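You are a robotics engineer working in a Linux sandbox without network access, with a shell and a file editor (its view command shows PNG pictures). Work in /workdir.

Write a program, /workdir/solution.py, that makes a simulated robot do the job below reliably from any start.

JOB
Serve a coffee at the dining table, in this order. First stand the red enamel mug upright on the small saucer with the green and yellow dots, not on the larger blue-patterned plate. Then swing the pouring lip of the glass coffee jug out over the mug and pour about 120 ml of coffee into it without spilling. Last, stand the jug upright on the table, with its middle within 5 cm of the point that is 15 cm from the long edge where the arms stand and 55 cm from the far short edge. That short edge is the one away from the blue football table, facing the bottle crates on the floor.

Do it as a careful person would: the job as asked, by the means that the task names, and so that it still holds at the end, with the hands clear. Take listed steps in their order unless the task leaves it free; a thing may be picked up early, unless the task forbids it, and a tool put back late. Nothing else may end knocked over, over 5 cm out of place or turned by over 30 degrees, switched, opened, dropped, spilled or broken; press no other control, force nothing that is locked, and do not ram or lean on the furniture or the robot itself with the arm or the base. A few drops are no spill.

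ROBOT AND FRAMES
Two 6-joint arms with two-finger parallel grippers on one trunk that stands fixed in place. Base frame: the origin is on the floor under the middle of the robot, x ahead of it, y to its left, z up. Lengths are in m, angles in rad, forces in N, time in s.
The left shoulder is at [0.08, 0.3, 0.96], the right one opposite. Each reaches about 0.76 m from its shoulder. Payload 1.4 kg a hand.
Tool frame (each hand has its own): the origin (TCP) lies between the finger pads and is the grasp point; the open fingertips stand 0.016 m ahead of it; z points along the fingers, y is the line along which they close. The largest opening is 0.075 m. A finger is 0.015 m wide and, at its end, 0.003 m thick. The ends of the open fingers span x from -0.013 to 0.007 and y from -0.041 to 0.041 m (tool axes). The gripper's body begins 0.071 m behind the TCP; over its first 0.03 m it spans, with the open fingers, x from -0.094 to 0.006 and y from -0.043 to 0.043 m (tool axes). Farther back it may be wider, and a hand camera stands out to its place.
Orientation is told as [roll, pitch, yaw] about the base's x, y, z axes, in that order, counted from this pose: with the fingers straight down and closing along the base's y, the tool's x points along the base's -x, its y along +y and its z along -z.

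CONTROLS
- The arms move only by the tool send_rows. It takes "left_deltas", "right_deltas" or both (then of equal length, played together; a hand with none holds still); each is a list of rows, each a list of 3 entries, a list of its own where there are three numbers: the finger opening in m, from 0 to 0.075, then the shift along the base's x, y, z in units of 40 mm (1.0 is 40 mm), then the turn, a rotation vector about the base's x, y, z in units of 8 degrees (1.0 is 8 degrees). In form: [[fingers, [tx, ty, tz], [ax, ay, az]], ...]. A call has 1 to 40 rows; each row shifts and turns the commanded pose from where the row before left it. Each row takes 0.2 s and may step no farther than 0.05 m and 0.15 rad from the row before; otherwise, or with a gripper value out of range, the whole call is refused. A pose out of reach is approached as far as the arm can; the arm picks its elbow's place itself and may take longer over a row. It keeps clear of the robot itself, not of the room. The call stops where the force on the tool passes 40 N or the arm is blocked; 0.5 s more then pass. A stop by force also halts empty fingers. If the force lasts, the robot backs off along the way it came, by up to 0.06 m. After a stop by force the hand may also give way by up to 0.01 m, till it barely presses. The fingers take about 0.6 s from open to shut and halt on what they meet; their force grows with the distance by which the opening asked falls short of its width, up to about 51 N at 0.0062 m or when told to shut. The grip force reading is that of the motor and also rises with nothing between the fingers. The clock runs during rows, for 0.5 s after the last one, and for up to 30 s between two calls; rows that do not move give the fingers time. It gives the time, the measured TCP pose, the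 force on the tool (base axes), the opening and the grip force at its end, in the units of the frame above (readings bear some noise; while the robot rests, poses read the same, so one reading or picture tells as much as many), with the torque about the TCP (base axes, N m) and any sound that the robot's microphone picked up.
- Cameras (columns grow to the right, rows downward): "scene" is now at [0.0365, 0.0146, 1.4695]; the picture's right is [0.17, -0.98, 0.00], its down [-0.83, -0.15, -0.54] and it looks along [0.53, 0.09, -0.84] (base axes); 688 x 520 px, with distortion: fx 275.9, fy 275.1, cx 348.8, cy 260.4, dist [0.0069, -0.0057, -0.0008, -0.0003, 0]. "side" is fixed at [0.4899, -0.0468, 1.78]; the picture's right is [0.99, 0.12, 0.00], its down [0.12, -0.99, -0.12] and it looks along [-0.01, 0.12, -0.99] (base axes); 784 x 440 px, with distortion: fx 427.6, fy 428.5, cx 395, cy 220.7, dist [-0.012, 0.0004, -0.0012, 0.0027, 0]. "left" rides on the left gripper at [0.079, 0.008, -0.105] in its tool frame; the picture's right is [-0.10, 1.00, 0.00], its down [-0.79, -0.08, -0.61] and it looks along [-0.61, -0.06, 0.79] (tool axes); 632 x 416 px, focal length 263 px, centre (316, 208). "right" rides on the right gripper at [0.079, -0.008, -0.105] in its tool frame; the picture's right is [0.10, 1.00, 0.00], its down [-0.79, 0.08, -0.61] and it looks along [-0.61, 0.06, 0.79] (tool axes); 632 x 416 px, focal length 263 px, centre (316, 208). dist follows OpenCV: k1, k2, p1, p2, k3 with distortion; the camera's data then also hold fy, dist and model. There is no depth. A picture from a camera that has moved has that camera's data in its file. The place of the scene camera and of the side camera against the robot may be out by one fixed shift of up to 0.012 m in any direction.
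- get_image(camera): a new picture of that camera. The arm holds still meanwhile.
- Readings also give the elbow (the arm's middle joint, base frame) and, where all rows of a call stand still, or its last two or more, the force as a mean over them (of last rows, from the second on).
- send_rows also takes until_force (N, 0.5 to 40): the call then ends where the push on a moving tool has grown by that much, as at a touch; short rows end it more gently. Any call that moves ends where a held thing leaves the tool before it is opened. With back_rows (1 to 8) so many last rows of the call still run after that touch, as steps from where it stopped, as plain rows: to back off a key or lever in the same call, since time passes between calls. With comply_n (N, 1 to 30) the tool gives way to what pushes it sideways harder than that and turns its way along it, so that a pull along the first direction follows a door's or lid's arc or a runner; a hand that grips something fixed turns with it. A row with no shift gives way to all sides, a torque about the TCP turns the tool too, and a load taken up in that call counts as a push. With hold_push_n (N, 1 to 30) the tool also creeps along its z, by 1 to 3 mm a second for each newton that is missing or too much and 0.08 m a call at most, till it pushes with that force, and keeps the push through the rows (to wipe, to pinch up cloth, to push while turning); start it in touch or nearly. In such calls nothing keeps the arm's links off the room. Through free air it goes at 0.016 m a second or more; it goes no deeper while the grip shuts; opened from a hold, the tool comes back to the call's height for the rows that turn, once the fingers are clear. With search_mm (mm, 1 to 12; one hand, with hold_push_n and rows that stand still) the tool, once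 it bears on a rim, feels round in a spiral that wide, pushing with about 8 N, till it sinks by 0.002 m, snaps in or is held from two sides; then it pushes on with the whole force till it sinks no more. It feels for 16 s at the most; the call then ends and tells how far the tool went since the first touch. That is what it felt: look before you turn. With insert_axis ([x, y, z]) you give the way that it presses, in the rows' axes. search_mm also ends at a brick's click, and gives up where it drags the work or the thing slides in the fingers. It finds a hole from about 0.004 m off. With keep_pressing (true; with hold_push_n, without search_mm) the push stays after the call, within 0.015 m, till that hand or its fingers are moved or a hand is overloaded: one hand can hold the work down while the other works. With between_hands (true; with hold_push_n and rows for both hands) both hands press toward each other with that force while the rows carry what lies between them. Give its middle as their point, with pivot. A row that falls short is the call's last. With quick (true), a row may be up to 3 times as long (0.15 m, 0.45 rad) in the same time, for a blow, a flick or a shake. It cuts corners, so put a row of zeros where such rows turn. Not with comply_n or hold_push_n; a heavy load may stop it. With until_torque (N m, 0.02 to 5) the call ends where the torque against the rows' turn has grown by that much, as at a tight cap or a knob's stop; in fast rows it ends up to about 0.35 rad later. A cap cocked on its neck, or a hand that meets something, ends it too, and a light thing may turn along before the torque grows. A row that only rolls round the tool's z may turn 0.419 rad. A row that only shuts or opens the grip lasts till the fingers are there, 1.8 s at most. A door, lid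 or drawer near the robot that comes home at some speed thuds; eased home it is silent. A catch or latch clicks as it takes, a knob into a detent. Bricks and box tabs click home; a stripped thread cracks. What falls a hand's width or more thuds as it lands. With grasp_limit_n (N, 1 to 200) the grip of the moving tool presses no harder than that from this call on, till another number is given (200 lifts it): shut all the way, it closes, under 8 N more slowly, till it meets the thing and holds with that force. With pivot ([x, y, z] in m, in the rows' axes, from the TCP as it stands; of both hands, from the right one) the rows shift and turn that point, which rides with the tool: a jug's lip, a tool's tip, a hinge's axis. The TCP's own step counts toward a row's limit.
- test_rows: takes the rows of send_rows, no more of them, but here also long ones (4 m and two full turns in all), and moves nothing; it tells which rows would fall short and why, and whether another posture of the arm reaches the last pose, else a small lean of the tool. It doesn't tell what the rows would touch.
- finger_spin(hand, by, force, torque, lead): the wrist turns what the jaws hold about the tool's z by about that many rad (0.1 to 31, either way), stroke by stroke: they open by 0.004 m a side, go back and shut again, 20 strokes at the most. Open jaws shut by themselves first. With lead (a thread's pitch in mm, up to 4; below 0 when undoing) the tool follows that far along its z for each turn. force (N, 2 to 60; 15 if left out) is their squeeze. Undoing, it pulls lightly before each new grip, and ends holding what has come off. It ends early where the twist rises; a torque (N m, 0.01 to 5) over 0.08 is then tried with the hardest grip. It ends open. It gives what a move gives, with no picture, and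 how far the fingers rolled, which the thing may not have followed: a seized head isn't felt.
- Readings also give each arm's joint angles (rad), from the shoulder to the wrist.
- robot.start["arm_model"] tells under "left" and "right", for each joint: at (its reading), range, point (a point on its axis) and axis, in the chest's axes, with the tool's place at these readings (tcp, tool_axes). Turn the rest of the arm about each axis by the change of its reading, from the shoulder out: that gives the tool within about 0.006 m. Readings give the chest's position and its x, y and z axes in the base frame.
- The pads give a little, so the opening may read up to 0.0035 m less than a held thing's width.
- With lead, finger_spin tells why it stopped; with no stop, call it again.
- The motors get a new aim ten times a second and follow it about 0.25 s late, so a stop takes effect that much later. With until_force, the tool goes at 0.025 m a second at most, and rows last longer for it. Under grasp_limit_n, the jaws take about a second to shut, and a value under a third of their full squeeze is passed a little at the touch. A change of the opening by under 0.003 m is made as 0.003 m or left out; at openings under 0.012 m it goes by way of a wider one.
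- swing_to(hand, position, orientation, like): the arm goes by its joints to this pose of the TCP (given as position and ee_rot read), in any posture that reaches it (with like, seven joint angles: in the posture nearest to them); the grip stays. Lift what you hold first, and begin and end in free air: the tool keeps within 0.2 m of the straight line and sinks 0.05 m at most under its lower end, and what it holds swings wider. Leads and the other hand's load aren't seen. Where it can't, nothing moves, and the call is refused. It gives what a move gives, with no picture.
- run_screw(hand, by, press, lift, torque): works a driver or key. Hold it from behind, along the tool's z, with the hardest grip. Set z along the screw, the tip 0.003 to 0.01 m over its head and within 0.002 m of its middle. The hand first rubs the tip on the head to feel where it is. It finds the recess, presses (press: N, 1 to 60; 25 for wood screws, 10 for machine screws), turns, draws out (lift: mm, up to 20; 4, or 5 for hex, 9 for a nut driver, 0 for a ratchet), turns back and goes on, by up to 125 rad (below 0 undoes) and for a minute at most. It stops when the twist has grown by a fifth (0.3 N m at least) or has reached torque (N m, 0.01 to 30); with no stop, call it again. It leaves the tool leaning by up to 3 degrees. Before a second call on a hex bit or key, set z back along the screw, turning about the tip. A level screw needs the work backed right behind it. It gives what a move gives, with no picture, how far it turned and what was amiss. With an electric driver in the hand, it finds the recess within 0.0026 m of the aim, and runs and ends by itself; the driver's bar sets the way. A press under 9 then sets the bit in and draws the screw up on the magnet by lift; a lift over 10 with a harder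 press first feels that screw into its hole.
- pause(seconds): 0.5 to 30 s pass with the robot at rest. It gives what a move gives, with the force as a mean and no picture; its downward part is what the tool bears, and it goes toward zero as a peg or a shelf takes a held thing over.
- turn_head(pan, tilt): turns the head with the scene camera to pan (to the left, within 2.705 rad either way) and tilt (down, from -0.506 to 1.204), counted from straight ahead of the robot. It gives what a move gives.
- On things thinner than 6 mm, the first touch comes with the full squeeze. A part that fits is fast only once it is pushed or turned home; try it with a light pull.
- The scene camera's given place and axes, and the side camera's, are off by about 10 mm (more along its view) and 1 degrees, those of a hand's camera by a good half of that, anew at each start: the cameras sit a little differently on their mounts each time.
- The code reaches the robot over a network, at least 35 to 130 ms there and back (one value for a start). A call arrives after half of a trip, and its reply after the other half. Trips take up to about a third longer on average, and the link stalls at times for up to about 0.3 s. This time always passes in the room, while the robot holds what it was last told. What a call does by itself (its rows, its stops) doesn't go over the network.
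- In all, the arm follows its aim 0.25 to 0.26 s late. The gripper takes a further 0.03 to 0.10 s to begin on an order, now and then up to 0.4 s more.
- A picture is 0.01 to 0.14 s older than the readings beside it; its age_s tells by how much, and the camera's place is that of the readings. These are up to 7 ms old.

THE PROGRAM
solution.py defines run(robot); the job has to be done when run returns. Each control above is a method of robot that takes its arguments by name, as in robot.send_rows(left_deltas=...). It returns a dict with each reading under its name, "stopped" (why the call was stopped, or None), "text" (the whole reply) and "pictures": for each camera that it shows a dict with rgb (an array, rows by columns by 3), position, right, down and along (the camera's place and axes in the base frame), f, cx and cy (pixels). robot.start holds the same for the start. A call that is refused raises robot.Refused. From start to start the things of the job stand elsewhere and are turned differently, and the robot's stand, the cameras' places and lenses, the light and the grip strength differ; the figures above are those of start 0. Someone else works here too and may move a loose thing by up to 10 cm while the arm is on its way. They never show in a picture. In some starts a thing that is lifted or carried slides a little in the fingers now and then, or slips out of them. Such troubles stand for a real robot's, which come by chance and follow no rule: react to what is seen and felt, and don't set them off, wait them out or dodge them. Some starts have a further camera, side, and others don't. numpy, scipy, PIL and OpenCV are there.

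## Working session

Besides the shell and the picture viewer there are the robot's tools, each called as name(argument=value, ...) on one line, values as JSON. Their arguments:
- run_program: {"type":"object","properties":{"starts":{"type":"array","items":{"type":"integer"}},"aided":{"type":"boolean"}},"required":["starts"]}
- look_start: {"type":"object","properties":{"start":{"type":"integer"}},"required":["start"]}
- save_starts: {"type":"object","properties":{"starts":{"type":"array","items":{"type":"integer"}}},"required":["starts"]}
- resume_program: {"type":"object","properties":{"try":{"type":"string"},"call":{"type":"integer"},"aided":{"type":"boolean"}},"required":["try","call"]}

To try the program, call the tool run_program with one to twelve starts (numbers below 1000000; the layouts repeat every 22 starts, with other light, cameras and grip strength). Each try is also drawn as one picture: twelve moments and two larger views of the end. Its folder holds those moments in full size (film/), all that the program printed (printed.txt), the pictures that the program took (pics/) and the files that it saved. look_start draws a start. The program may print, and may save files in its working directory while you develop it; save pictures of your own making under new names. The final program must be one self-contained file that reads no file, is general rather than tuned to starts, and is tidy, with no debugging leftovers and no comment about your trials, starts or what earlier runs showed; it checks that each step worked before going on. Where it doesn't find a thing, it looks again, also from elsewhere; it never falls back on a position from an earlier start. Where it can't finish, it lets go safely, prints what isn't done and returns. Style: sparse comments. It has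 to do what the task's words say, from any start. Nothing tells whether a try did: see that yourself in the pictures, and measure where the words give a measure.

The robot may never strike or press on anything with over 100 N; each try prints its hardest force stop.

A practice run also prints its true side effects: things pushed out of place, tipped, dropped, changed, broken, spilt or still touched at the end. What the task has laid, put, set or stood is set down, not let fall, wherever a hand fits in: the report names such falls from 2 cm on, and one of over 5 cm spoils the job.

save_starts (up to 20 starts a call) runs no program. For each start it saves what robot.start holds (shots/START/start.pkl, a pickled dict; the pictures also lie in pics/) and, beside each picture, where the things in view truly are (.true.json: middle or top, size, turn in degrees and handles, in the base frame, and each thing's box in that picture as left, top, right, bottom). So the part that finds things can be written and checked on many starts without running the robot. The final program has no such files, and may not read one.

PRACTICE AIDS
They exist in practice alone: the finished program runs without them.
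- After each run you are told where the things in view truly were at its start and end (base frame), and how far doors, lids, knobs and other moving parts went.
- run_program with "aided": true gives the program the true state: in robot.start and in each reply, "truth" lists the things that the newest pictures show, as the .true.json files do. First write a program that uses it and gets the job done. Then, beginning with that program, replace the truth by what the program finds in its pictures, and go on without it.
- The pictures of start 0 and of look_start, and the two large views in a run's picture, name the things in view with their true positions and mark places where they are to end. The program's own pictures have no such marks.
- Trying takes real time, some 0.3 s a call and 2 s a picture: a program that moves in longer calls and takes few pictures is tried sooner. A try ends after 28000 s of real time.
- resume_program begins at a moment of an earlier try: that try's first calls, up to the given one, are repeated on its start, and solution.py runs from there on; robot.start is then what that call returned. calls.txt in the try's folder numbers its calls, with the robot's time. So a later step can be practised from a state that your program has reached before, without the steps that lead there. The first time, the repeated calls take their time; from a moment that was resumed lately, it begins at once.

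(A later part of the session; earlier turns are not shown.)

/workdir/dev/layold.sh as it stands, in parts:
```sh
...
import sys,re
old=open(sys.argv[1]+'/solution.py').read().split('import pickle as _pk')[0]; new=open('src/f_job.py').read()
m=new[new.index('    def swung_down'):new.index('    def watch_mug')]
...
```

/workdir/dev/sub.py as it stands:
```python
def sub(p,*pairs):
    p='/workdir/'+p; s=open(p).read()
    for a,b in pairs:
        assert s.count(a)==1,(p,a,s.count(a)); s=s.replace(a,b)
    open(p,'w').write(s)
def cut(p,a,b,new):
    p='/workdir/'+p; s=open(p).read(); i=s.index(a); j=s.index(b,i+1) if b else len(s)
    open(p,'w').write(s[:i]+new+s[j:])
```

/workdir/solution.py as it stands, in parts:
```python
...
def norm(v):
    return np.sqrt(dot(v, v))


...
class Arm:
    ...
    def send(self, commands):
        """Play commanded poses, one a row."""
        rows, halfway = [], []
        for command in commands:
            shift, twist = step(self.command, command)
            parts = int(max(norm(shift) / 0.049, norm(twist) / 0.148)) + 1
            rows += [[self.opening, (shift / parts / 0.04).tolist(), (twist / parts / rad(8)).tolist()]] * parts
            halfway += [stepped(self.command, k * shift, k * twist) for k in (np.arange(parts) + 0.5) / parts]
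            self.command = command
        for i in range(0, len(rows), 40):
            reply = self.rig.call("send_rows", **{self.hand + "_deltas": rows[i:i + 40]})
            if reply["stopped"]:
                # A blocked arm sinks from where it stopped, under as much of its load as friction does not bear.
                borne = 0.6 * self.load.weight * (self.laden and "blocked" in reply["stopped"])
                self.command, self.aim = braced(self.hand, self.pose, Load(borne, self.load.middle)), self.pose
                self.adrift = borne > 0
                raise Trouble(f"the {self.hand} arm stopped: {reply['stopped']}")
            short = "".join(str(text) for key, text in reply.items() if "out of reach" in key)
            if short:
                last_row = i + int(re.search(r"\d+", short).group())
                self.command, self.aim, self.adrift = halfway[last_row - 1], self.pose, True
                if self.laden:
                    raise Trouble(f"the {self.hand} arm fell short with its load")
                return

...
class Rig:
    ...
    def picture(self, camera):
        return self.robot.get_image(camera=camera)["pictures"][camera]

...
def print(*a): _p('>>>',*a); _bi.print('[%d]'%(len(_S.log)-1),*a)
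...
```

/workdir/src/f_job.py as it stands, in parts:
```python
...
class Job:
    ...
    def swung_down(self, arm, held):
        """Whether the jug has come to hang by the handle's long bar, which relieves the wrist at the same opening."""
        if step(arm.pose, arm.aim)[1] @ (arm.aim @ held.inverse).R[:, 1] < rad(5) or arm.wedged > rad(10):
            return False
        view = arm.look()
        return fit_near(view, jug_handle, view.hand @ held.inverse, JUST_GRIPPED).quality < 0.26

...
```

run_program(starts=[241,219], aided=true)

```text
start 241: the program ran to its end; ended at 202 s after 108 calls; force stops 0; side effects: none; picture: runs/120_start241/film.png
truly, at the start (base frame, m): enamel mug middle [0.607, 0.286, 0.799], turned -71.0 degrees; painted saucer middle [0.546, 0.055, 0.772], turned -82.0 degrees; coffee jug middle [0.594, -0.184, 0.812], turned -28.0 degrees; dining table top [0.9, -0.05, 0.76], turned 0.0 degrees; four-six domino middle [0.623, -0.425, 0.765], turned 146.0 degrees; blank-one domino middle [0.628, -0.506, 0.765], turned -111.0 degrees; six-six domino middle [0.702, -0.414, 0.765], turned -169.0 degrees; one-three domino middle [0.71, -0.498, 0.765], turned 95.0 degrees; one-two domino middle [0.636, -0.586, 0.765], turned 72.0 degrees; green chilli sauce bottle middle [0.808, 0.28, 0.837], turned -90.0 degrees; blank-two domino middle [0.785, -0.418, 0.765], turned 143.0 degrees; blue-rimmed glass middle [0.725, 0.57, 0.818], turned 10.0 degrees; two-five domino middle [0.713, -0.583, 0.765], turned 116.0 degrees; two-six domino middle [0.625, -0.668, 0.765], turned 58.0 degrees
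truly, at the end (base frame, m): enamel mug middle [0.554, 0.049, 0.807], turned -5.0 degrees; painted saucer middle [0.546, 0.055, 0.772], turned -82.0 degrees; coffee jug middle [0.625, -0.224, 0.812], turned 31.0 degrees; dining table top [0.9, -0.05, 0.76], turned 0.0 degrees
[59] the right arm stopped: stopped in row 14 (right hand): the held thing left the tool; the commanded pose is now the measured one
[108] END cpu 40 ml [0, 38, 102] 123

start 219: the program ran to its end; ended at 189 s after 99 calls; force stops 0; side effects: none; picture: runs/120_start219/film.png
truly, at the start (base frame, m): enamel mug middle [0.607, 0.286, 0.799], turned -71.0 degrees; painted saucer middle [0.546, 0.055, 0.772], turned -82.0 degrees; coffee jug middle [0.594, -0.184, 0.812], turned -28.0 degrees; dining table top [0.9, -0.05, 0.76], turned 0.0 degrees; blank-one domino middle [0.628, -0.506, 0.765], turned -111.0 degrees; six-six domino middle [0.702, -0.414, 0.765], turned -169.0 degrees; one-three domino middle [0.71, -0.498, 0.765], turned 95.0 degrees; one-two domino middle [0.636, -0.586, 0.765], turned 72.0 degrees; green chilli sauce bottle middle [0.808, 0.28, 0.837], turned -90.0 degrees; blank-two domino middle [0.785, -0.418, 0.765], turned 143.0 degrees; blue-rimmed glass middle [0.725, 0.57, 0.818], turned 10.0 degrees; two-five domino middle [0.713, -0.583, 0.765], turned 116.0 degrees; two-six domino middle [0.625, -0.668, 0.765], turned 58.0 degrees
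truly, at the end (base frame, m): enamel mug middle [0.56, 0.049, 0.807], turned -10.0 degrees; painted saucer middle [0.546, 0.055, 0.772], turned -82.0 degrees; coffee jug middle [0.65, -0.229, 0.812], turned 26.0 degrees; dining table top [0.9, -0.05, 0.76], turned 0.0 degrees
[99] END cpu 33 ml [0, 73] 118
```

```bash
cd /workdir && for s in 241 219; do grep -n "plan \|took\|carried\|dose\|lip" runs/120_start$s/trace.txt | cut -d: -f2- | cut -c1-165; echo; done
```

```text
[28 33s] took mug left w 0.0056 off [ 6  4 -1] [-1.  1.  3.] offset [20  4  5]
[29 38s] carried left w 0.0053 err [-2  1 -6] [ 0.  1. -0.] gap 19 F [2.8, -0.3, -3.0]
[30 41s] carried left w 0.0053 err [2 0 7] [-1. -1. -0.] gap 4 F [-5.9, 4.6, -2.8]
[44 71s] plan right cost 2.5 az 66 dip 7
[58 91s] took jug right w 0.0087 off [ 2 -5  3] [-1. -1.  3.] offset [24  2 17]
[63 103s] plan right cost 2.6 az 66 dip 7
[77 123s] took jug right w 0.0151 off [2 3 0] [ 2. -1. -1.] offset [12 -1 22]
[78 130s] carried right w 0.0151 err [ 2  1 -6] [-1.  1.  0.] gap 61 F [3.7, 2.8, -6.1]
[81 137s]   lip q0.55 [  2 -17 120] tilt 25.1 guess 24.3 true [  3 -16 120] tilt 26
[83 141s]   lip q0.59 [ -5 -11  97] tilt 35.7 guess 35.2 true [ -4 -10  96] tilt 37
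[85 144s]   lip q0.59 [-5 -9 84] tilt 37.3 guess 36.6 true [-4 -8 84] tilt 38
[85 144s] dose 75.0 had 0.0 onset 50.7 rest 39.1 felt 36.6 seen 37.3 true 38 w 0.0151 gap 48 az 66 slack 0.28
[87 149s]   lip q0.56 [-10  -3  80] tilt 35.0 guess 37.8 true [-10   1  83] tilt 37
[89 152s]   lip q0.57 [-7 -7 79] tilt 41.7 guess 43.0 true [-6 -3 83] tilt 42
[91 155s]   lip q0.54 [-3 -8 71] tilt 40.5 guess 43.2 true [-2 -3 74] tilt 42
[91 155s] dose 75.0 had 37.7 onset 57.9 rest 45.9 felt 43.2 seen 40.5 true 42 w 0.0143 gap 41 az 66 slack 0.22
[93 161s]   lip q0.52 [ 3 -9 62] tilt 40.7 guess 43.9 true [ 2 -4 66] tilt 43
[95 165s]   lip q0.54 [ -1 -12  68] tilt 47.3 guess 49.5 true [-2 -7 72] tilt 49
[97 168s]   lip q0.56 [-3 -8 65] tilt 48.8 guess 49.6 true [-2 -4 68] tilt 49
[99 170s]   lip q0.55 [-1 -9 58] tilt 49.2 guess 49.6 true [-1 -3 63] tilt 49
[99 170s] dose 18.0 had 102.1 onset 65.1 rest 53.1 felt 49.6 seen 49.2 true 49 w 0.0143 gap 32 az 66 slack 0.24
[106 196s] carried right w 0.0462 err [ 2  0 -7] [ 0.  1. -0.] gap 7 F [3.0, 1.2, -3.1]

[29 33s] took mug left w 0.0071 off [ 5  4 -2] [-0.  1.  2.] offset [-9  9  6]
[30 38s] carried left w 0.0065 err [-3  1 -9] [ 0.  1. -0.] gap 23 F [0.2, 1.5, -4.0]
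[31 42s] carried left w 0.0065 err [2 1 7] [-1. -1. -1.] gap 4 F [-5.6, 5.5, -2.5]
[45 67s] plan right cost 3.7 az 57 dip 0
[59 87s] took jug right w 0.0071 off [-1 -2  2] [-0.  1.  2.] offset [-12  13   8]
[62 98s] carried right w 0.0388 err [ 2  2 -7] [-1.  0. -0.] gap 8 F [5.4, 1.4, -0.2]
[64 102s] plan right cost 3.5 az 57 dip 0
[78 124s] took jug right w 0.015 off [ 1  4 -1] [ 2. -2. -1.] offset [-21   0  13]
[79 131s] carried right w 0.015 err [ 1 -2 12] [ 2. -1.  0.] gap 42 F [-3.0, -4.8, -5.6]
[82 139s]   lip q0.50 [  0  -7 104] tilt 31.1 guess 23.9 true [  5  -6 106] tilt 33
[84 144s]   lip q0.64 [ -6 -12  89] tilt 44.2 guess 37.4 true [-3 -9 90] tilt 46
[86 146s]   lip q0.61 [ -4 -12  69] tilt 44.8 guess 38.4 true [-2 -6 73] tilt 47
[86 146s] dose 75.0 had 0.0 onset 55.6 rest 45.6 felt 38.4 seen 44.8 true 47 w 0.015 gap 38 az 57 slack 0.20
[88 152s]   lip q0.58 [-5 -1 67] tilt 44.3 guess 38.1 true [-2  2 69] tilt 47
[90 155s]   lip q0.57 [ -6 -11  60] tilt 49.5 guess 42.7 true [-3 -6 64] tilt 51
[90 155s] dose 47.0 had 72.8 onset 62.8 rest 50.8 felt 42.7 seen 49.5 true 51 w 0.015 gap 42 az 57 slack 0.18
[97 183s] carried right w 0.0462 err [ 0  0 -9] [ 0.  1. -0.] gap 9 F [2.1, -0.7, -2.5]
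```

```bash
cd /workdir && python - <<'E'
exec(open('dev/sub.py').read())
sub('src/f_job.py',('.R[:, 1] < rad(5) or arm.wedged','.R[:, 1] < rad(4) or arm.wedged'))
E
./mk; rm -rf old/src14; cp -r src old/src14; awk 'length>120' solution.py; grep -n "open(\|pickle\|Spy\|truth" solution.py; python -m pyflakes solution.py 2>/dev/null
```

```text
(no output)
```

run_program(starts=[252,253,254,255,256,257,258,259,260,261,262,263])

```text
start 252: the program ran to its end; ended at 198 s after 98 calls; force stops 0; side effects: none; picture: runs/121_start252/film.png
truly, at the start (base frame, m): enamel mug middle [0.643, 0.286, 0.799], turned -29.0 degrees; painted saucer middle [0.544, 0.082, 0.772], turned 98.0 degrees; coffee jug middle [0.593, -0.212, 0.812], turned 74.0 degrees; four-six domino middle [0.623, -0.525, 0.765], turned 146.0 degrees; blue-rimmed glass middle [0.725, 0.47, 0.818], turned 10.0 degrees; six-six domino middle [0.702, -0.514, 0.765], turned -169.0 degrees; blank-one domino middle [0.628, -0.606, 0.765], turned -111.0 degrees; one-three domino middle [0.71, -0.598, 0.765], turned 95.0 degrees
truly, at the end (base frame, m): enamel mug middle [0.553, 0.07, 0.807], turned -15.0 degrees; painted saucer middle [0.544, 0.082, 0.772], turned 98.0 degrees; coffee jug middle [0.637, -0.326, 0.812], turned 23.0 degrees; dining table top [0.9, -0.15, 0.76], turned 0.0 degrees

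start 253: the program ran to its end; ended at 198 s after 98 calls; force stops 0; side effects: none; picture: runs/121_start253/film.png
truly, at the start (base frame, m): enamel mug middle [0.478, 0.275, 0.799], turned -18.0 degrees; painted saucer middle [0.426, 0.092, 0.772], turned -125.0 degrees; coffee jug middle [0.622, -0.169, 0.812], turned 140.0 degrees; dining table top [0.742, 0.177, 0.76], turned 45.0 degrees; green chilli sauce bottle middle [0.558, 0.361, 0.837], turned -45.0 degrees; citronella candle middle [0.424, 0.495, 0.802], turned 45.0 degrees; blue-rimmed glass middle [0.18, 0.491, 0.818], turned 55.0 degrees; palm basket middle [0.721, 0.199, 0.796], turned 45.0 degrees; tostada middle [0.721, 0.198, 0.783], turned -135.0 degrees; tostada middle [0.72, 0.198, 0.779], turned 45.0 degrees; tostada middle [0.72, 0.199, 0.771], turned -99.0 degrees; four-six domino middle [0.812, -0.284, 0.765], turned -169.0 degrees; painted plate middle [0.622, 0.651, 0.772], turned 120.0 degrees
truly, at the end (base frame, m): enamel mug middle [0.435, 0.098, 0.807], turned 39.0 degrees; painted saucer middle [0.426, 0.092, 0.772], turned -125.0 degrees; coffee jug middle [0.676, -0.151, 0.812], turned -19.0 degrees; dining table top [0.742, 0.177, 0.76], turned 45.0 degrees; blue-rimmed glass middle [0.18, 0.491, 0.818], turned 55.0 degrees; citronella candle middle [0.424, 0.495, 0.802], turned 45.0 degrees; blue-rimmed glass middle [0.428, 0.739, 0.818], turned -136.0 degrees; green chilli sauce bottle middle [0.558, 0.361, 0.837], turned -45.0 degrees

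start 254: the program ran to its end; ended at 212 s after 102 calls; force stops 0; side effects: none; picture: runs/121_start254/film.png
truly, at the start (base frame, m): enamel mug middle [0.588, 0.334, 0.799], turned -110.0 degrees; painted saucer middle [0.555, 0.06, 0.772], turned -23.0 degrees; coffee jug middle [0.689, -0.202, 0.812], turned -91.0 degrees; dining table top [0.85, -0.15, 0.76], turned 0.0 degrees; four-six domino middle [0.573, -0.525, 0.765], turned 146.0 degrees; six-six domino middle [0.652, -0.514, 0.765], turned -169.0 degrees; blue-rimmed glass middle [0.675, 0.47, 0.818], turned 10.0 degrees; blank-one domino middle [0.578, -0.606, 0.765], turned -111.0 degrees; one-three domino middle [0.66, -0.598, 0.765], turned 95.0 degrees; blank-two domino middle [0.735, -0.518, 0.765], turned 143.0 degrees; one-two domino middle [0.586, -0.686, 0.765], turned 72.0 degrees
truly, at the end (base frame, m): enamel mug middle [0.533, 0.053, 0.807], turned -169.0 degrees; painted saucer middle [0.555, 0.06, 0.772], turned -23.0 degrees; coffee jug middle [0.582, -0.322, 0.812], turned 19.0 degrees; dining table top [0.85, -0.15, 0.76], turned 0.0 degrees; four-six domino middle [0.573, -0.525, 0.765], turned 146.0 degrees; blank-one domino middle [0.578, -0.606, 0.765], turned -111.0 degrees

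start 255: the program ran to its end; ended at 199 s after 103 calls; force stops 0; side effects: none; picture: runs/121_start255/film.png
truly, at the start (base frame, m): enamel mug middle [0.509, 0.337, 0.799], turned 127.0 degrees; painted saucer middle [0.53, -0.01, 0.772], turned -85.0 degrees; coffee jug middle [0.525, -0.331, 0.812], turned 30.0 degrees; dining table top [0.85, -0.2, 0.76], turned 0.0 degrees; four-six domino middle [0.573, -0.575, 0.765], turned 146.0 degrees; blue-rimmed glass middle [0.675, 0.42, 0.818], turned 10.0 degrees; six-six domino middle [0.652, -0.564, 0.765], turned -169.0 degrees; blank-one domino middle [0.578, -0.656, 0.765], turned -111.0 degrees; blank-two domino middle [0.735, -0.568, 0.765], turned 143.0 degrees
truly, at the end (base frame, m): enamel mug middle [0.512, -0.017, 0.807], turned 175.0 degrees; painted saucer middle [0.53, -0.01, 0.772], turned -85.0 degrees; coffee jug middle [0.589, -0.377, 0.812], turned 3.0 degrees; dining table top [0.85, -0.2, 0.76], turned 0.0 degrees; four-six domino middle [0.573, -0.575, 0.765], turned 146.0 degrees

start 256: the program ran to its end; ended at 228 s after 117 calls; force stops 0; side effects: none; picture: runs/121_start256/film.png
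truly, at the start (base frame, m): enamel mug middle [0.662, 0.3, 0.799], turned -28.0 degrees; painted saucer middle [0.54, 0.077, 0.772], turned -91.0 degrees; coffee jug middle [0.672, -0.138, 0.812], turned -86.0 degrees; dining table top [0.9, 0.05, 0.76], turned 0.0 degrees; four-six domino middle [0.623, -0.325, 0.765], turned 146.0 degrees; blank-one domino middle [0.628, -0.406, 0.765], turned -111.0 degrees; one-two domino middle [0.636, -0.486, 0.765], turned 72.0 degrees; six-six domino middle [0.702, -0.314, 0.765], turned -169.0 degrees; one-three domino middle [0.71, -0.398, 0.765], turned 95.0 degrees; two-six domino middle [0.625, -0.568, 0.765], turned 58.0 degrees; blank-two domino middle [0.785, -0.318, 0.765], turned 143.0 degrees; three-four domino middle [0.786, -0.4, 0.765], turned 100.0 degrees; two-two domino middle [0.716, -0.577, 0.765], turned -17.0 degrees
truly, at the end (base frame, m): enamel mug middle [0.551, 0.066, 0.807], turned -9.0 degrees; painted saucer middle [0.54, 0.077, 0.772], turned -91.0 degrees; coffee jug middle [0.631, -0.119, 0.812], turned 32.0 degrees; dining table top [0.9, 0.05, 0.76], turned 0.0 degrees
the grip on the jug is not sound

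start 257: the program ran to its end; ended at 196 s after 98 calls; force stops 0; side effects: none; picture: runs/121_start257/film.png
truly, at the start (base frame, m): enamel mug middle [0.561, 0.198, 0.799], turned 27.0 degrees; painted saucer middle [0.552, 0.021, 0.772], turned -105.0 degrees; coffee jug middle [0.617, -0.304, 0.812], turned -105.0 degrees; dining table top [0.9, -0.15, 0.76], turned 0.0 degrees; four-six domino middle [0.623, -0.525, 0.765], turned 146.0 degrees; blue-rimmed glass middle [0.725, 0.47, 0.818], turned 10.0 degrees; six-six domino middle [0.702, -0.514, 0.765], turned -169.0 degrees; blank-one domino middle [0.628, -0.606, 0.765], turned -111.0 degrees; green chilli sauce bottle middle [0.784, 0.18, 0.837], turned -90.0 degrees; one-three domino middle [0.71, -0.598, 0.765], turned 95.0 degrees
truly, at the end (base frame, m): enamel mug middle [0.568, 0.021, 0.807], turned 13.0 degrees; painted saucer middle [0.552, 0.021, 0.772], turned -105.0 degrees; coffee jug middle [0.621, -0.326, 0.812], turned -83.0 degrees; dining table top [0.9, -0.15, 0.76], turned 0.0 degrees

start 258: the program ran to its end; ended at 204 s after 100 calls; force stops 0; side effects: none; picture: runs/121_start258/film.png
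truly, at the start (base frame, m): enamel mug middle [0.551, 0.201, 0.799], turned 127.0 degrees; painted saucer middle [0.559, -0.03, 0.772], turned 180.0 degrees; coffee jug middle [0.592, -0.32, 0.812], turned -178.0 degrees; dining table top [0.9, -0.15, 0.76], turned 0.0 degrees; four-six domino middle [0.623, -0.525, 0.765], turned 146.0 degrees; blue-rimmed glass middle [0.725, 0.47, 0.818], turned 10.0 degrees; six-six domino middle [0.702, -0.514, 0.765], turned -169.0 degrees; blank-one domino middle [0.628, -0.606, 0.765], turned -111.0 degrees; one-three domino middle [0.71, -0.598, 0.765], turned 95.0 degrees
truly, at the end (base frame, m): enamel mug middle [0.54, -0.033, 0.807], turned 166.0 degrees; painted saucer middle [0.559, -0.03, 0.772], turned 180.0 degrees; coffee jug middle [0.619, -0.334, 0.812], turned 0.0 degrees; dining table top [0.9, -0.15, 0.76], turned 0.0 degrees

start 259: the program ran to its end; ended at 231 s after 120 calls; force stops 0; side effects: none; picture: runs/121_start259/film.png
truly, at the start (base frame, m): enamel mug middle [0.6, 0.158, 0.799], turned -132.0 degrees; painted saucer middle [0.527, -0.032, 0.772], turned -119.0 degrees; coffee jug middle [0.501, -0.272, 0.812], turned 103.0 degrees; dining table top [0.85, -0.2, 0.76], turned 0.0 degrees; blue-rimmed glass middle [0.675, 0.42, 0.818], turned 10.0 degrees; four-six domino middle [0.573, -0.575, 0.765], turned 146.0 degrees; six-six domino middle [0.652, -0.564, 0.765], turned -169.0 degrees; green chilli sauce bottle middle [0.747, 0.13, 0.837], turned -90.0 degrees; blank-one domino middle [0.578, -0.656, 0.765], turned -111.0 degrees; palm basket middle [0.747, -0.1, 0.796], turned 0.0 degrees; tostada middle [0.747, -0.1, 0.783], turned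 180.0 degrees; tostada middle [0.747, -0.1, 0.779], turned 0.0 degrees; tostada middle [0.747, -0.1, 0.771], turned -144.0 degrees; blank-two domino middle [0.735, -0.568, 0.765], turned 143.0 degrees; one-three domino middle [0.66, -0.648, 0.765], turned 95.0 degrees
truly, at the end (base frame, m): enamel mug middle [0.507, -0.043, 0.807], turned -161.0 degrees; painted saucer middle [0.527, -0.032, 0.772], turned -119.0 degrees; coffee jug middle [0.591, -0.387, 0.812], turned 1.0 degrees; dining table top [0.85, -0.2, 0.76], turned 0.0 degrees; four-six domino middle [0.573, -0.575, 0.765], turned 146.0 degrees
the right arm stopped: stopped in row 21 (right hand): the held thing left the tool; the commanded pose is now the measured one

start 260: the program ran to its end; ended at 202 s after 97 calls; force stops 0; side effects: none; picture: runs/121_start260/film.png
truly, at the start (base frame, m): enamel mug middle [0.639, 0.245, 0.799], turned -7.0 degrees; painted saucer middle [0.532, -0.026, 0.772], turned -122.0 degrees; coffee jug middle [0.517, -0.297, 0.812], turned -99.0 degrees; four-six domino middle [0.573, -0.525, 0.765], turned 146.0 degrees; blue-rimmed glass middle [0.675, 0.47, 0.818], turned 10.0 degrees; six-six domino middle [0.652, -0.514, 0.765], turned -169.0 degrees; blank-one domino middle [0.578, -0.606, 0.765], turned -111.0 degrees; one-three domino middle [0.66, -0.598, 0.765], turned 95.0 degrees; green chilli sauce bottle middle [0.791, 0.18, 0.837], turned -90.0 degrees; blank-two domino middle [0.735, -0.518, 0.765], turned 143.0 degrees; one-two domino middle [0.586, -0.686, 0.765], turned 72.0 degrees
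truly, at the end (base frame, m): enamel mug middle [0.545, -0.034, 0.807], turned -2.0 degrees; painted saucer middle [0.532, -0.026, 0.772], turned -122.0 degrees; coffee jug middle [0.586, -0.327, 0.812], turned 20.0 degrees; dining table top [0.85, -0.15, 0.76], turned 0.0 degrees; four-six domino middle [0.573, -0.525, 0.765], turned 146.0 degrees; blank-one domino middle [0.578, -0.606, 0.765], turned -111.0 degrees

start 261: the program ran to its end; ended at 202 s after 101 calls; force stops 0; side effects: none; picture: runs/121_start261/film.png
truly, at the start (base frame, m): enamel mug middle [0.585, 0.147, 0.799], turned -97.0 degrees; painted saucer middle [0.459, -0.161, 0.772], turned -123.0 degrees; coffee jug middle [0.57, -0.466, 0.812], turned -3.0 degrees; dining table top [0.8, -0.35, 0.76], turned 0.0 degrees; blue-rimmed glass middle [0.625, 0.27, 0.818], turned 10.0 degrees; palm basket middle [0.8, -0.195, 0.796], turned 0.0 degrees; tostada middle [0.8, -0.195, 0.783], turned -180.0 degrees
truly, at the end (base frame, m): enamel mug middle [0.435, -0.167, 0.807], turned -177.0 degrees; painted saucer middle [0.459, -0.161, 0.772], turned -123.0 degrees; coffee jug middle [0.526, -0.537, 0.812], turned -28.0 degrees; dining table top [0.8, -0.35, 0.76], turned 0.0 degrees

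start 262: the program ran to its end; ended at 243 s after 125 calls; force stops 0; side effects: none; picture: runs/121_start262/film.png
truly, at the start (base frame, m): enamel mug middle [0.522, -0.006, 0.799], turned -1.0 degrees; painted saucer middle [0.486, -0.161, 0.772], turned 69.0 degrees; coffee jug middle [0.467, -0.447, 0.812], turned 173.0 degrees; dining table top [0.8, -0.2, 0.76], turned 0.0 degrees; blue-rimmed glass middle [0.625, 0.42, 0.818], turned 10.0 degrees; four-six domino middle [0.523, -0.575, 0.765], turned 146.0 degrees; six-six domino middle [0.602, -0.564, 0.765], turned -169.0 degrees; blank-one domino middle [0.528, -0.656, 0.765], turned -111.0 degrees; blank-two domino middle [0.685, -0.568, 0.765], turned 143.0 degrees; citronella candle middle [0.8, 0.25, 0.802], turned 0.0 degrees; palm basket middle [0.8, -0.239, 0.796], turned 0.0 degrees; tostada middle [0.8, -0.239, 0.783], turned -180.0 degrees; tostada middle [0.8, -0.239, 0.779], turned 0.0 degrees; tostada middle [0.8, -0.239, 0.775], turned 36.0 degrees; tostada middle [0.8, -0.239, 0.771], turned -144.0 degrees; one-three domino middle [0.61, -0.648, 0.765], turned 95.0 degrees
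truly, at the end (base frame, m): enamel mug middle [0.496, -0.156, 0.807], turned -7.0 degrees; painted saucer middle [0.486, -0.161, 0.772], turned 69.0 degrees; coffee jug middle [0.531, -0.381, 0.812], turned -1.0 degrees; dining table top [0.8, -0.2, 0.76], turned 0.0 degrees; four-six domino middle [0.523, -0.575, 0.765], turned 146.0 degrees; blank-one domino middle [0.528, -0.656, 0.765], turned -111.0 degrees

start 263: the program ran to its end; ended at 198 s after 103 calls; force stops 0; side effects: none; picture: runs/121_start263/film.png
truly, at the start (base frame, m): enamel mug middle [0.607, 0.286, 0.799], turned -71.0 degrees; painted saucer middle [0.546, 0.055, 0.772], turned -82.0 degrees; coffee jug middle [0.594, -0.184, 0.812], turned -28.0 degrees; dining table top [0.9, -0.05, 0.76], turned 0.0 degrees; four-six domino middle [0.623, -0.425, 0.765], turned 146.0 degrees; blank-one domino middle [0.628, -0.506, 0.765], turned -111.0 degrees; six-six domino middle [0.702, -0.414, 0.765], turned -169.0 degrees; one-three domino middle [0.71, -0.498, 0.765], turned 95.0 degrees; one-two domino middle [0.636, -0.586, 0.765], turned 72.0 degrees; green chilli sauce bottle middle [0.808, 0.28, 0.837], turned -90.0 degrees; blank-two domino middle [0.785, -0.418, 0.765], turned 143.0 degrees; blue-rimmed glass middle [0.725, 0.57, 0.818], turned 10.0 degrees; two-five domino middle [0.713, -0.583, 0.765], turned 116.0 degrees; two-six domino middle [0.625, -0.668, 0.765], turned 58.0 degrees
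truly, at the end (base frame, m): enamel mug middle [0.556, 0.05, 0.807], turned -3.0 degrees; painted saucer middle [0.546, 0.055, 0.772], turned -82.0 degrees; coffee jug middle [0.643, -0.22, 0.812], turned 30.0 degrees; dining table top [0.9, -0.05, 0.76], turned 0.0 degrees
```

```bash
cd /workdir && python dev/level.py 121
```

```text
121_start252 112_left.png q 0.72 ml 115
121_start253 111_left.png q 0.73 ml 121
121_start254 119_left.png q 0.75 ml 118
121_start255 117_left.png q 0.75 ml 124
121_start256 135_left.png q 0.69 ml 121
121_start257 112_left.png q 0.76 ml 126
121_start258 116_left.png q 0.71 ml 123
121_start259 136_left.png q 0.72 ml 118
121_start260 111_left.png q 0.75 ml 126
121_start261 115_left.png q 0.68 ml 117
121_start262 143_left.png q 0.71 ml 122
121_start263 117_left.png q 0.71 ml 122
```

run_program(starts=[264,265,266,267,268,269,270,271,272,273])

```text
start 264: the program ran to its end; ended at 193 s after 97 calls; force stops 0; side effects: none; picture: runs/122_start264/film.png
truly, at the start (base frame, m): enamel mug middle [0.479, 0.267, 0.799], turned -42.0 degrees; painted saucer middle [0.509, 0.034, 0.772], turned -30.0 degrees; coffee jug middle [0.663, -0.167, 0.812], turned -56.0 degrees; dining table top [0.813, 0.177, 0.76], turned 45.0 degrees; green chilli sauce bottle middle [0.558, 0.388, 0.837], turned -45.0 degrees; citronella candle middle [0.495, 0.495, 0.802], turned 45.0 degrees; blue-rimmed glass middle [0.251, 0.491, 0.818], turned 55.0 degrees; palm basket middle [0.721, 0.226, 0.796], turned 45.0 degrees; tostada middle [0.721, 0.225, 0.783], turned -135.0 degrees
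truly, at the end (base frame, m): enamel mug middle [0.517, 0.039, 0.807], turned 38.0 degrees; painted saucer middle [0.509, 0.034, 0.772], turned -30.0 degrees; coffee jug middle [0.772, -0.188, 0.812], turned -17.0 degrees; dining table top [0.813, 0.177, 0.76], turned 45.0 degrees; blue-rimmed glass middle [0.251, 0.491, 0.818], turned 55.0 degrees; citronella candle middle [0.495, 0.495, 0.802], turned 45.0 degrees; green chilli sauce bottle middle [0.558, 0.388, 0.837], turned -45.0 degrees; blue-rimmed glass middle [0.499, 0.739, 0.818], turned -136.0 degrees
the jug has shifted

start 265: the program ran to its end; ended at 246 s after 131 calls; force stops 0; side effects: none; picture: runs/122_start265/film.png
truly, at the start (base frame, m): enamel mug middle [0.534, 0.272, 0.799], turned 64.0 degrees; painted saucer middle [0.551, 0.085, 0.772], turned -96.0 degrees; coffee jug middle [0.558, -0.121, 0.812], turned -1.0 degrees; dining table top [0.9, -0.05, 0.76], turned 0.0 degrees; four-six domino middle [0.623, -0.425, 0.765], turned 146.0 degrees; blank-one domino middle [0.628, -0.506, 0.765], turned -111.0 degrees; six-six domino middle [0.702, -0.414, 0.765], turned -169.0 degrees; one-three domino middle [0.71, -0.498, 0.765], turned 95.0 degrees; one-two domino middle [0.636, -0.586, 0.765], turned 72.0 degrees; green chilli sauce bottle middle [0.781, 0.28, 0.837], turned -90.0 degrees; blank-two domino middle [0.785, -0.418, 0.765], turned 143.0 degrees; blue-rimmed glass middle [0.725, 0.57, 0.818], turned 10.0 degrees; two-five domino middle [0.713, -0.583, 0.765], turned 116.0 degrees; two-six domino middle [0.625, -0.668, 0.765], turned 58.0 degrees
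truly, at the end (base frame, m): enamel mug middle [0.565, 0.077, 0.807], turned -6.0 degrees; painted saucer middle [0.551, 0.085, 0.772], turned -96.0 degrees; coffee jug middle [0.616, -0.223, 0.812], turned -74.0 degrees; dining table top [0.9, -0.05, 0.76], turned 0.0 degrees

start 266: the program ran to its end; ended at 196 s after 96 calls; force stops 0; side effects: none; picture: runs/122_start266/film.png
truly, at the start (base frame, m): enamel mug middle [0.516, 0.253, 0.799], turned -177.0 degrees; painted saucer middle [0.576, -0.089, 0.772], turned -133.0 degrees; coffee jug middle [0.666, -0.274, 0.812], turned -89.0 degrees; dining table top [0.85, -0.15, 0.76], turned 0.0 degrees; four-six domino middle [0.573, -0.525, 0.765], turned 146.0 degrees; blue-rimmed glass middle [0.675, 0.47, 0.818], turned 10.0 degrees; six-six domino middle [0.652, -0.514, 0.765], turned -169.0 degrees; blank-one domino middle [0.578, -0.606, 0.765], turned -111.0 degrees; one-three domino middle [0.66, -0.598, 0.765], turned 95.0 degrees; blank-two domino middle [0.735, -0.518, 0.765], turned 143.0 degrees; one-two domino middle [0.586, -0.686, 0.765], turned 72.0 degrees
truly, at the end (base frame, m): enamel mug middle [0.553, -0.093, 0.807], turned 179.0 degrees; painted saucer middle [0.576, -0.089, 0.772], turned -133.0 degrees; coffee jug middle [0.585, -0.32, 0.812], turned 23.0 degrees; dining table top [0.85, -0.15, 0.76], turned 0.0 degrees; four-six domino middle [0.573, -0.525, 0.765], turned 146.0 degrees; blank-one domino middle [0.578, -0.606, 0.765], turned -111.0 degrees

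start 267: the program ran to its end; ended at 201 s after 100 calls; force stops 0; side effects: none; picture: runs/122_start267/film.png
truly, at the start (base frame, m): enamel mug middle [0.653, 0.267, 0.799], turned 140.0 degrees; painted saucer middle [0.543, -0.04, 0.772], turned 166.0 degrees; coffee jug middle [0.5, -0.261, 0.812], turned -151.0 degrees; dining table top [0.85, -0.15, 0.76], turned 0.0 degrees; four-six domino middle [0.573, -0.525, 0.765], turned 146.0 degrees; blue-rimmed glass middle [0.675, 0.47, 0.818], turned 10.0 degrees; six-six domino middle [0.652, -0.514, 0.765], turned -169.0 degrees; blank-one domino middle [0.578, -0.606, 0.765], turned -111.0 degrees; one-three domino middle [0.66, -0.598, 0.765], turned 95.0 degrees; blank-two domino middle [0.735, -0.518, 0.765], turned 143.0 degrees; one-two domino middle [0.586, -0.686, 0.765], turned 72.0 degrees
truly, at the end (base frame, m): enamel mug middle [0.521, -0.044, 0.807], turned 175.0 degrees; painted saucer middle [0.543, -0.04, 0.772], turned 166.0 degrees; coffee jug middle [0.55, -0.325, 0.812], turned -83.0 degrees; dining table top [0.85, -0.15, 0.76], turned 0.0 degrees; four-six domino middle [0.573, -0.525, 0.765], turned 146.0 degrees; blank-one domino middle [0.578, -0.606, 0.765], turned -111.0 degrees

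start 268: the program ran to its end; ended at 207 s after 99 calls; force stops 0; side effects: none; picture: runs/122_start268/film.png
truly, at the start (base frame, m): enamel mug middle [0.631, 0.414, 0.799], turned -62.0 degrees; painted saucer middle [0.533, 0.186, 0.772], turned -159.0 degrees; coffee jug middle [0.682, -0.104, 0.812], turned 77.0 degrees; dining table top [0.85, 0.0, 0.76], turned 0.0 degrees; four-six domino middle [0.573, -0.375, 0.765], turned 146.0 degrees; blank-one domino middle [0.578, -0.456, 0.765], turned -111.0 degrees; six-six domino middle [0.652, -0.364, 0.765], turned -169.0 degrees; one-three domino middle [0.66, -0.448, 0.765], turned 95.0 degrees; one-two domino middle [0.586, -0.536, 0.765], turned 72.0 degrees; blank-two domino middle [0.735, -0.368, 0.765], turned 143.0 degrees; two-five domino middle [0.663, -0.533, 0.765], turned 116.0 degrees; two-six domino middle [0.575, -0.618, 0.765], turned 58.0 degrees; three-four domino middle [0.736, -0.45, 0.765], turned 100.0 degrees; blue-rimmed glass middle [0.675, 0.62, 0.818], turned 10.0 degrees; blank-three domino middle [0.735, -0.527, 0.765], turned 155.0 degrees; three-three domino middle [0.814, -0.367, 0.765], turned 149.0 degrees
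truly, at the end (base frame, m): enamel mug middle [0.545, 0.175, 0.807], turned -6.0 degrees; painted saucer middle [0.533, 0.186, 0.772], turned -159.0 degrees; coffee jug middle [0.578, -0.147, 0.812], turned -149.0 degrees; dining table top [0.85, 0.0, 0.76], turned 0.0 degrees; blank-one domino middle [0.578, -0.456, 0.765], turned -111.0 degrees; four-six domino middle [0.573, -0.375, 0.765], turned 146.0 degrees; one-two domino middle [0.586, -0.536, 0.765], turned 72.0 degrees; two-six domino middle [0.575, -0.618, 0.765], turned 58.0 degrees

start 269: the program ran to its end; ended at 321 s after 153 calls; force stops 0; side effects: none; picture: runs/122_start269/film.png
truly, at the start (base frame, m): enamel mug middle [0.539, 0.303, 0.799], turned -49.0 degrees; painted saucer middle [0.556, 0.112, 0.772], turned -117.0 degrees; coffee jug middle [0.627, -0.161, 0.812], turned 55.0 degrees; dining table top [0.9, -0.05, 0.76], turned 0.0 degrees; four-six domino middle [0.623, -0.425, 0.765], turned 146.0 degrees; blank-one domino middle [0.628, -0.506, 0.765], turned -111.0 degrees; six-six domino middle [0.702, -0.414, 0.765], turned -169.0 degrees; one-three domino middle [0.71, -0.498, 0.765], turned 95.0 degrees; one-two domino middle [0.636, -0.586, 0.765], turned 72.0 degrees; blank-two domino middle [0.785, -0.418, 0.765], turned 143.0 degrees; blue-rimmed glass middle [0.725, 0.57, 0.818], turned 10.0 degrees; two-five domino middle [0.713, -0.583, 0.765], turned 116.0 degrees; two-six domino middle [0.625, -0.668, 0.765], turned 58.0 degrees
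truly, at the end (base frame, m): enamel mug middle [0.565, 0.105, 0.807], turned -9.0 degrees; painted saucer middle [0.556, 0.112, 0.772], turned -117.0 degrees; coffee jug middle [0.603, -0.208, 0.812], turned -152.0 degrees; dining table top [0.9, -0.05, 0.76], turned 0.0 degrees

start 270: the program ran to its end; ended at 210 s after 100 calls; force stops 0; side effects: none; picture: runs/122_start270/film.png
truly, at the start (base frame, m): enamel mug middle [0.62, 0.31, 0.799], turned 22.0 degrees; painted saucer middle [0.525, 0.087, 0.772], turned 150.0 degrees; coffee jug middle [0.556, -0.18, 0.812], turned 146.0 degrees; dining table top [0.85, -0.1, 0.76], turned 0.0 degrees; four-six domino middle [0.573, -0.475, 0.765], turned 146.0 degrees; six-six domino middle [0.652, -0.464, 0.765], turned -169.0 degrees; blank-one domino middle [0.578, -0.556, 0.765], turned -111.0 degrees; blue-rimmed glass middle [0.675, 0.52, 0.818], turned 10.0 degrees; one-three domino middle [0.66, -0.548, 0.765], turned 95.0 degrees; blank-two domino middle [0.735, -0.468, 0.765], turned 143.0 degrees; one-two domino middle [0.586, -0.636, 0.765], turned 72.0 degrees; three-four domino middle [0.736, -0.55, 0.765], turned 100.0 degrees; two-five domino middle [0.663, -0.633, 0.765], turned 116.0 degrees
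truly, at the end (base frame, m): enamel mug middle [0.537, 0.078, 0.807], turned 12.0 degrees; painted saucer middle [0.525, 0.087, 0.772], turned 150.0 degrees; coffee jug middle [0.586, -0.287, 0.812], turned 22.0 degrees; dining table top [0.85, -0.1, 0.76], turned 0.0 degrees; four-six domino middle [0.573, -0.475, 0.765], turned 146.0 degrees; blank-one domino middle [0.578, -0.556, 0.765], turned -111.0 degrees

start 271: the program ran to its end; ended at 223 s after 115 calls; force stops 0; side effects: none; picture: runs/122_start271/film.png
truly, at the start (base frame, m): enamel mug middle [0.528, 0.284, 0.799], turned -92.0 degrees; painted saucer middle [0.553, 0.043, 0.772], turned -14.0 degrees; coffee jug middle [0.616, -0.261, 0.812], turned -128.0 degrees; four-six domino middle [0.623, -0.525, 0.765], turned 146.0 degrees; blue-rimmed glass middle [0.725, 0.47, 0.818], turned 10.0 degrees; blank-one domino middle [0.628, -0.606, 0.765], turned -111.0 degrees; green chilli sauce bottle middle [0.781, 0.18, 0.837], turned -90.0 degrees; one-three domino middle [0.71, -0.598, 0.765], turned 95.0 degrees
truly, at the end (base frame, m): enamel mug middle [0.534, 0.036, 0.807], turned -171.0 degrees; painted saucer middle [0.553, 0.043, 0.772], turned -14.0 degrees; coffee jug middle [0.607, -0.326, 0.812], turned 24.0 degrees

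start 272: the program ran to its end; ended at 191 s after 96 calls; force stops 0; side effects: none; picture: runs/122_start272/film.png
truly, at the start (base frame, m): enamel mug middle [0.587, 0.212, 0.799], turned -11.0 degrees; painted saucer middle [0.563, -0.061, 0.772], turned -148.0 degrees; coffee jug middle [0.612, -0.357, 0.812], turned -116.0 degrees; dining table top [0.9, -0.15, 0.76], turned 0.0 degrees; four-six domino middle [0.623, -0.525, 0.765], turned 146.0 degrees; blue-rimmed glass middle [0.725, 0.47, 0.818], turned 10.0 degrees; six-six domino middle [0.702, -0.514, 0.765], turned -169.0 degrees; blank-one domino middle [0.628, -0.606, 0.765], turned -111.0 degrees; one-three domino middle [0.71, -0.598, 0.765], turned 95.0 degrees
truly, at the end (base frame, m): enamel mug middle [0.579, -0.074, 0.807], turned -22.0 degrees; painted saucer middle [0.563, -0.061, 0.772], turned -148.0 degrees; coffee jug middle [0.599, -0.328, 0.812], turned -68.0 degrees; dining table top [0.9, -0.15, 0.76], turned 0.0 degrees

start 273: the program ran to its end; ended at 266 s after 121 calls; force stops 0; side effects: none; picture: runs/122_start273/film.png
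truly, at the start (base frame, m): enamel mug middle [0.576, 0.41, 0.799], turned 51.0 degrees; painted saucer middle [0.564, 0.112, 0.772], turned 138.0 degrees; coffee jug middle [0.668, -0.151, 0.812], turned 46.0 degrees; dining table top [0.9, 0.05, 0.76], turned 0.0 degrees; four-six domino middle [0.623, -0.325, 0.765], turned 146.0 degrees; blank-one domino middle [0.628, -0.406, 0.765], turned -111.0 degrees; one-two domino middle [0.636, -0.486, 0.765], turned 72.0 degrees; six-six domino middle [0.702, -0.314, 0.765], turned -169.0 degrees; one-three domino middle [0.71, -0.398, 0.765], turned 95.0 degrees; two-six domino middle [0.625, -0.568, 0.765], turned 58.0 degrees; two-five domino middle [0.713, -0.483, 0.765], turned 116.0 degrees; blank-two domino middle [0.785, -0.318, 0.765], turned 143.0 degrees; three-four domino middle [0.786, -0.4, 0.765], turned 100.0 degrees; two-two domino middle [0.716, -0.577, 0.765], turned -17.0 degrees; blank-three domino middle [0.785, -0.477, 0.765], turned 155.0 degrees
truly, at the end (base frame, m): enamel mug middle [0.575, 0.111, 0.807], turned 7.0 degrees; painted saucer middle [0.564, 0.112, 0.772], turned 137.0 degrees; coffee jug middle [0.625, -0.112, 0.812], turned -146.0 degrees; dining table top [0.9, 0.05, 0.76], turned 0.0 degrees
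the load has slipped in the left hand
```

```bash
cd /workdir && cmp solution.py runs/122_start264/solution.py && python dev/level.py 122; python - <<'E'
import numpy as np
R={252:((0.9,-0.15,0),(0.637,-0.326,23)),253:((0.742,0.177,45),(0.676,-0.151,-19)),254:((0.85,-0.15,0),(0.582,-0.322,19)),255:((0.85,-0.2,0),(0.589,-0.377,3)),256:((0.9,0.05,0),(0.631,-0.119,32)),257:((0.9,-0.15,0),(0.621,-0.326,-83)),258:((0.9,-0.15,0),(0.619,-0.334,0)),259:((0.85,-0.2,0),(0.591,-0.387,1)),260:((0.85,-0.15,0),(0.586,-0.327,20)),261:((0.8,-0.35,0),(0.526,-0.537,-28)),262:((0.8,-0.2,0),(0.531,-0.381,-1)),263:((0.9,-0.05,0),(0.643,-0.22,30)),
264:((0.813,0.177,45),(0.772,-0.188,-17)),265:((0.9,-0.05,0),(0.616,-0.223,-74)),266:((0.85,-0.15,0),(0.585,-0.32,23)),267:((0.85,-0.15,0),(0.55,-0.325,-83)),268:((0.85,0,0),(0.578,-0.147,-149)),269:((0.9,-0.05,0),(0.603,-0.208,-152)),270:((0.85,-0.1,0),(0.586,-0.287,22)),271:((0.9,-0.15,0),(0.607,-0.326,24)),272:((0.9,-0.15,0),(0.599,-0.328,-68)),273:((0.9,0.05,0),(0.625,-0.112,-146)),242:((0.813,0.177,45),(0.744,-0.165,-22))}
for s,((tx,ty,a),(x,y,yaw)) in R.items():
    a=np.radians(a); g=np.array([tx,ty])+np.array([[np.cos(a),-np.sin(a)],[np.sin(a),np.cos(a)]])@[-0.27,-0.17]
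    c=np.array([x,y]); b=c+0.0275*np.array([np.cos(np.radians(yaw+90)),np.sin(np.radians(yaw+90))])
    print(s,'middle %.1f cm, body axis %.1f cm'%(100*np.linalg.norm(c-g),100*np.linalg.norm(b-g)))
E
tail -32 runs/122_start264/calls.txt | tr '\n' ';' | sed 's/send_rows/R/g; s/get_image/I/g; s/ s / /g'; ls runs/122_start264/pics | grep scene.png
```

```text
122_start264 109_left.png q 0.67 ml 126
122_start265 129_left.png q 0.68 ml 129
122_start266 110_left.png q 0.75 ml 130
122_start267 113_left.png q 0.73 ml 117
122_start268 113_right.png q 0.67 ml 123
122_start269 156_right.png q 0.67 ml 121
122_start270 114_left.png q 0.73 ml 120
122_start271 108_left.png q 0.74 ml 124
122_start272 110_left.png q 0.73 ml 119
252 middle 0.9 cm, body axis 2.0 cm
253 middle 1.8 cm, body axis 1.6 cm
254 middle 0.3 cm, body axis 2.5 cm
255 middle 1.1 cm, body axis 2.2 cm
256 middle 0.1 cm, body axis 2.8 cm
257 middle 1.1 cm, body axis 1.8 cm
258 middle 1.8 cm, body axis 1.7 cm
259 middle 2.0 cm, body axis 1.5 cm
260 middle 0.9 cm, body axis 1.9 cm
261 middle 1.7 cm, body axis 1.2 cm
262 middle 1.1 cm, body axis 1.7 cm
263 middle 1.3 cm, body axis 2.4 cm
264 middle 6.2 cm, body axis 4.7 cm
265 middle 1.4 cm, body axis 1.3 cm
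266 middle 0.5 cm, body axis 2.6 cm
267 middle 3.0 cm, body axis 0.3 cm
268 middle 2.3 cm, body axis 1.2 cm
269 middle 3.0 cm, body axis 1.9 cm
270 middle 1.8 cm, body axis 1.0 cm
271 middle 2.4 cm, body axis 3.9 cm
272 middle 3.2 cm, body axis 0.6 cm
273 middle 0.9 cm, body axis 1.8 cm
242 middle 3.1 cm, body axis 1.3 cm
66 115.1 I;67 122.1 R;68 127.6 R;69 130.9 R;70 131.0 I;71 134.4 R;72 134.5 I;73 136.7 R;74 136.8 I;75 142.7 R;76 142.7 I;77 145.6 R;78 145.6 I;79 147.6 R;80 147.7 I;81 153.3 R;82 153.4 I;83 156.5 R;84 156.6 I;85 158.6 R;86 158.6 I;87 160.7 R;88 160.7 I;89 165.0 R;90 165.1 I;91 171.1 R;92 176.3 R;93 184.3 R;94 185.8 R;95 188.0 R;96 193.2 R;97 193.3 I;000_scene.png
013_scene.png
014_scene.png
051_scene.png
063_scene.png
118_scene.pngTraceback (most recent call last):
  File "/workdir/dev/level.py", line 28, in <module>
    ml=S.coffee_in_mug(v,best.pose)
  File "/workdir/solution.py", line 732, in coffee_in_mug
    facing = heading(pose.inverse(view.pose.p))
                     ^^^^^^^^^^^^
AttributeError: 'NoneType' object has no attribute 'inverse'
```

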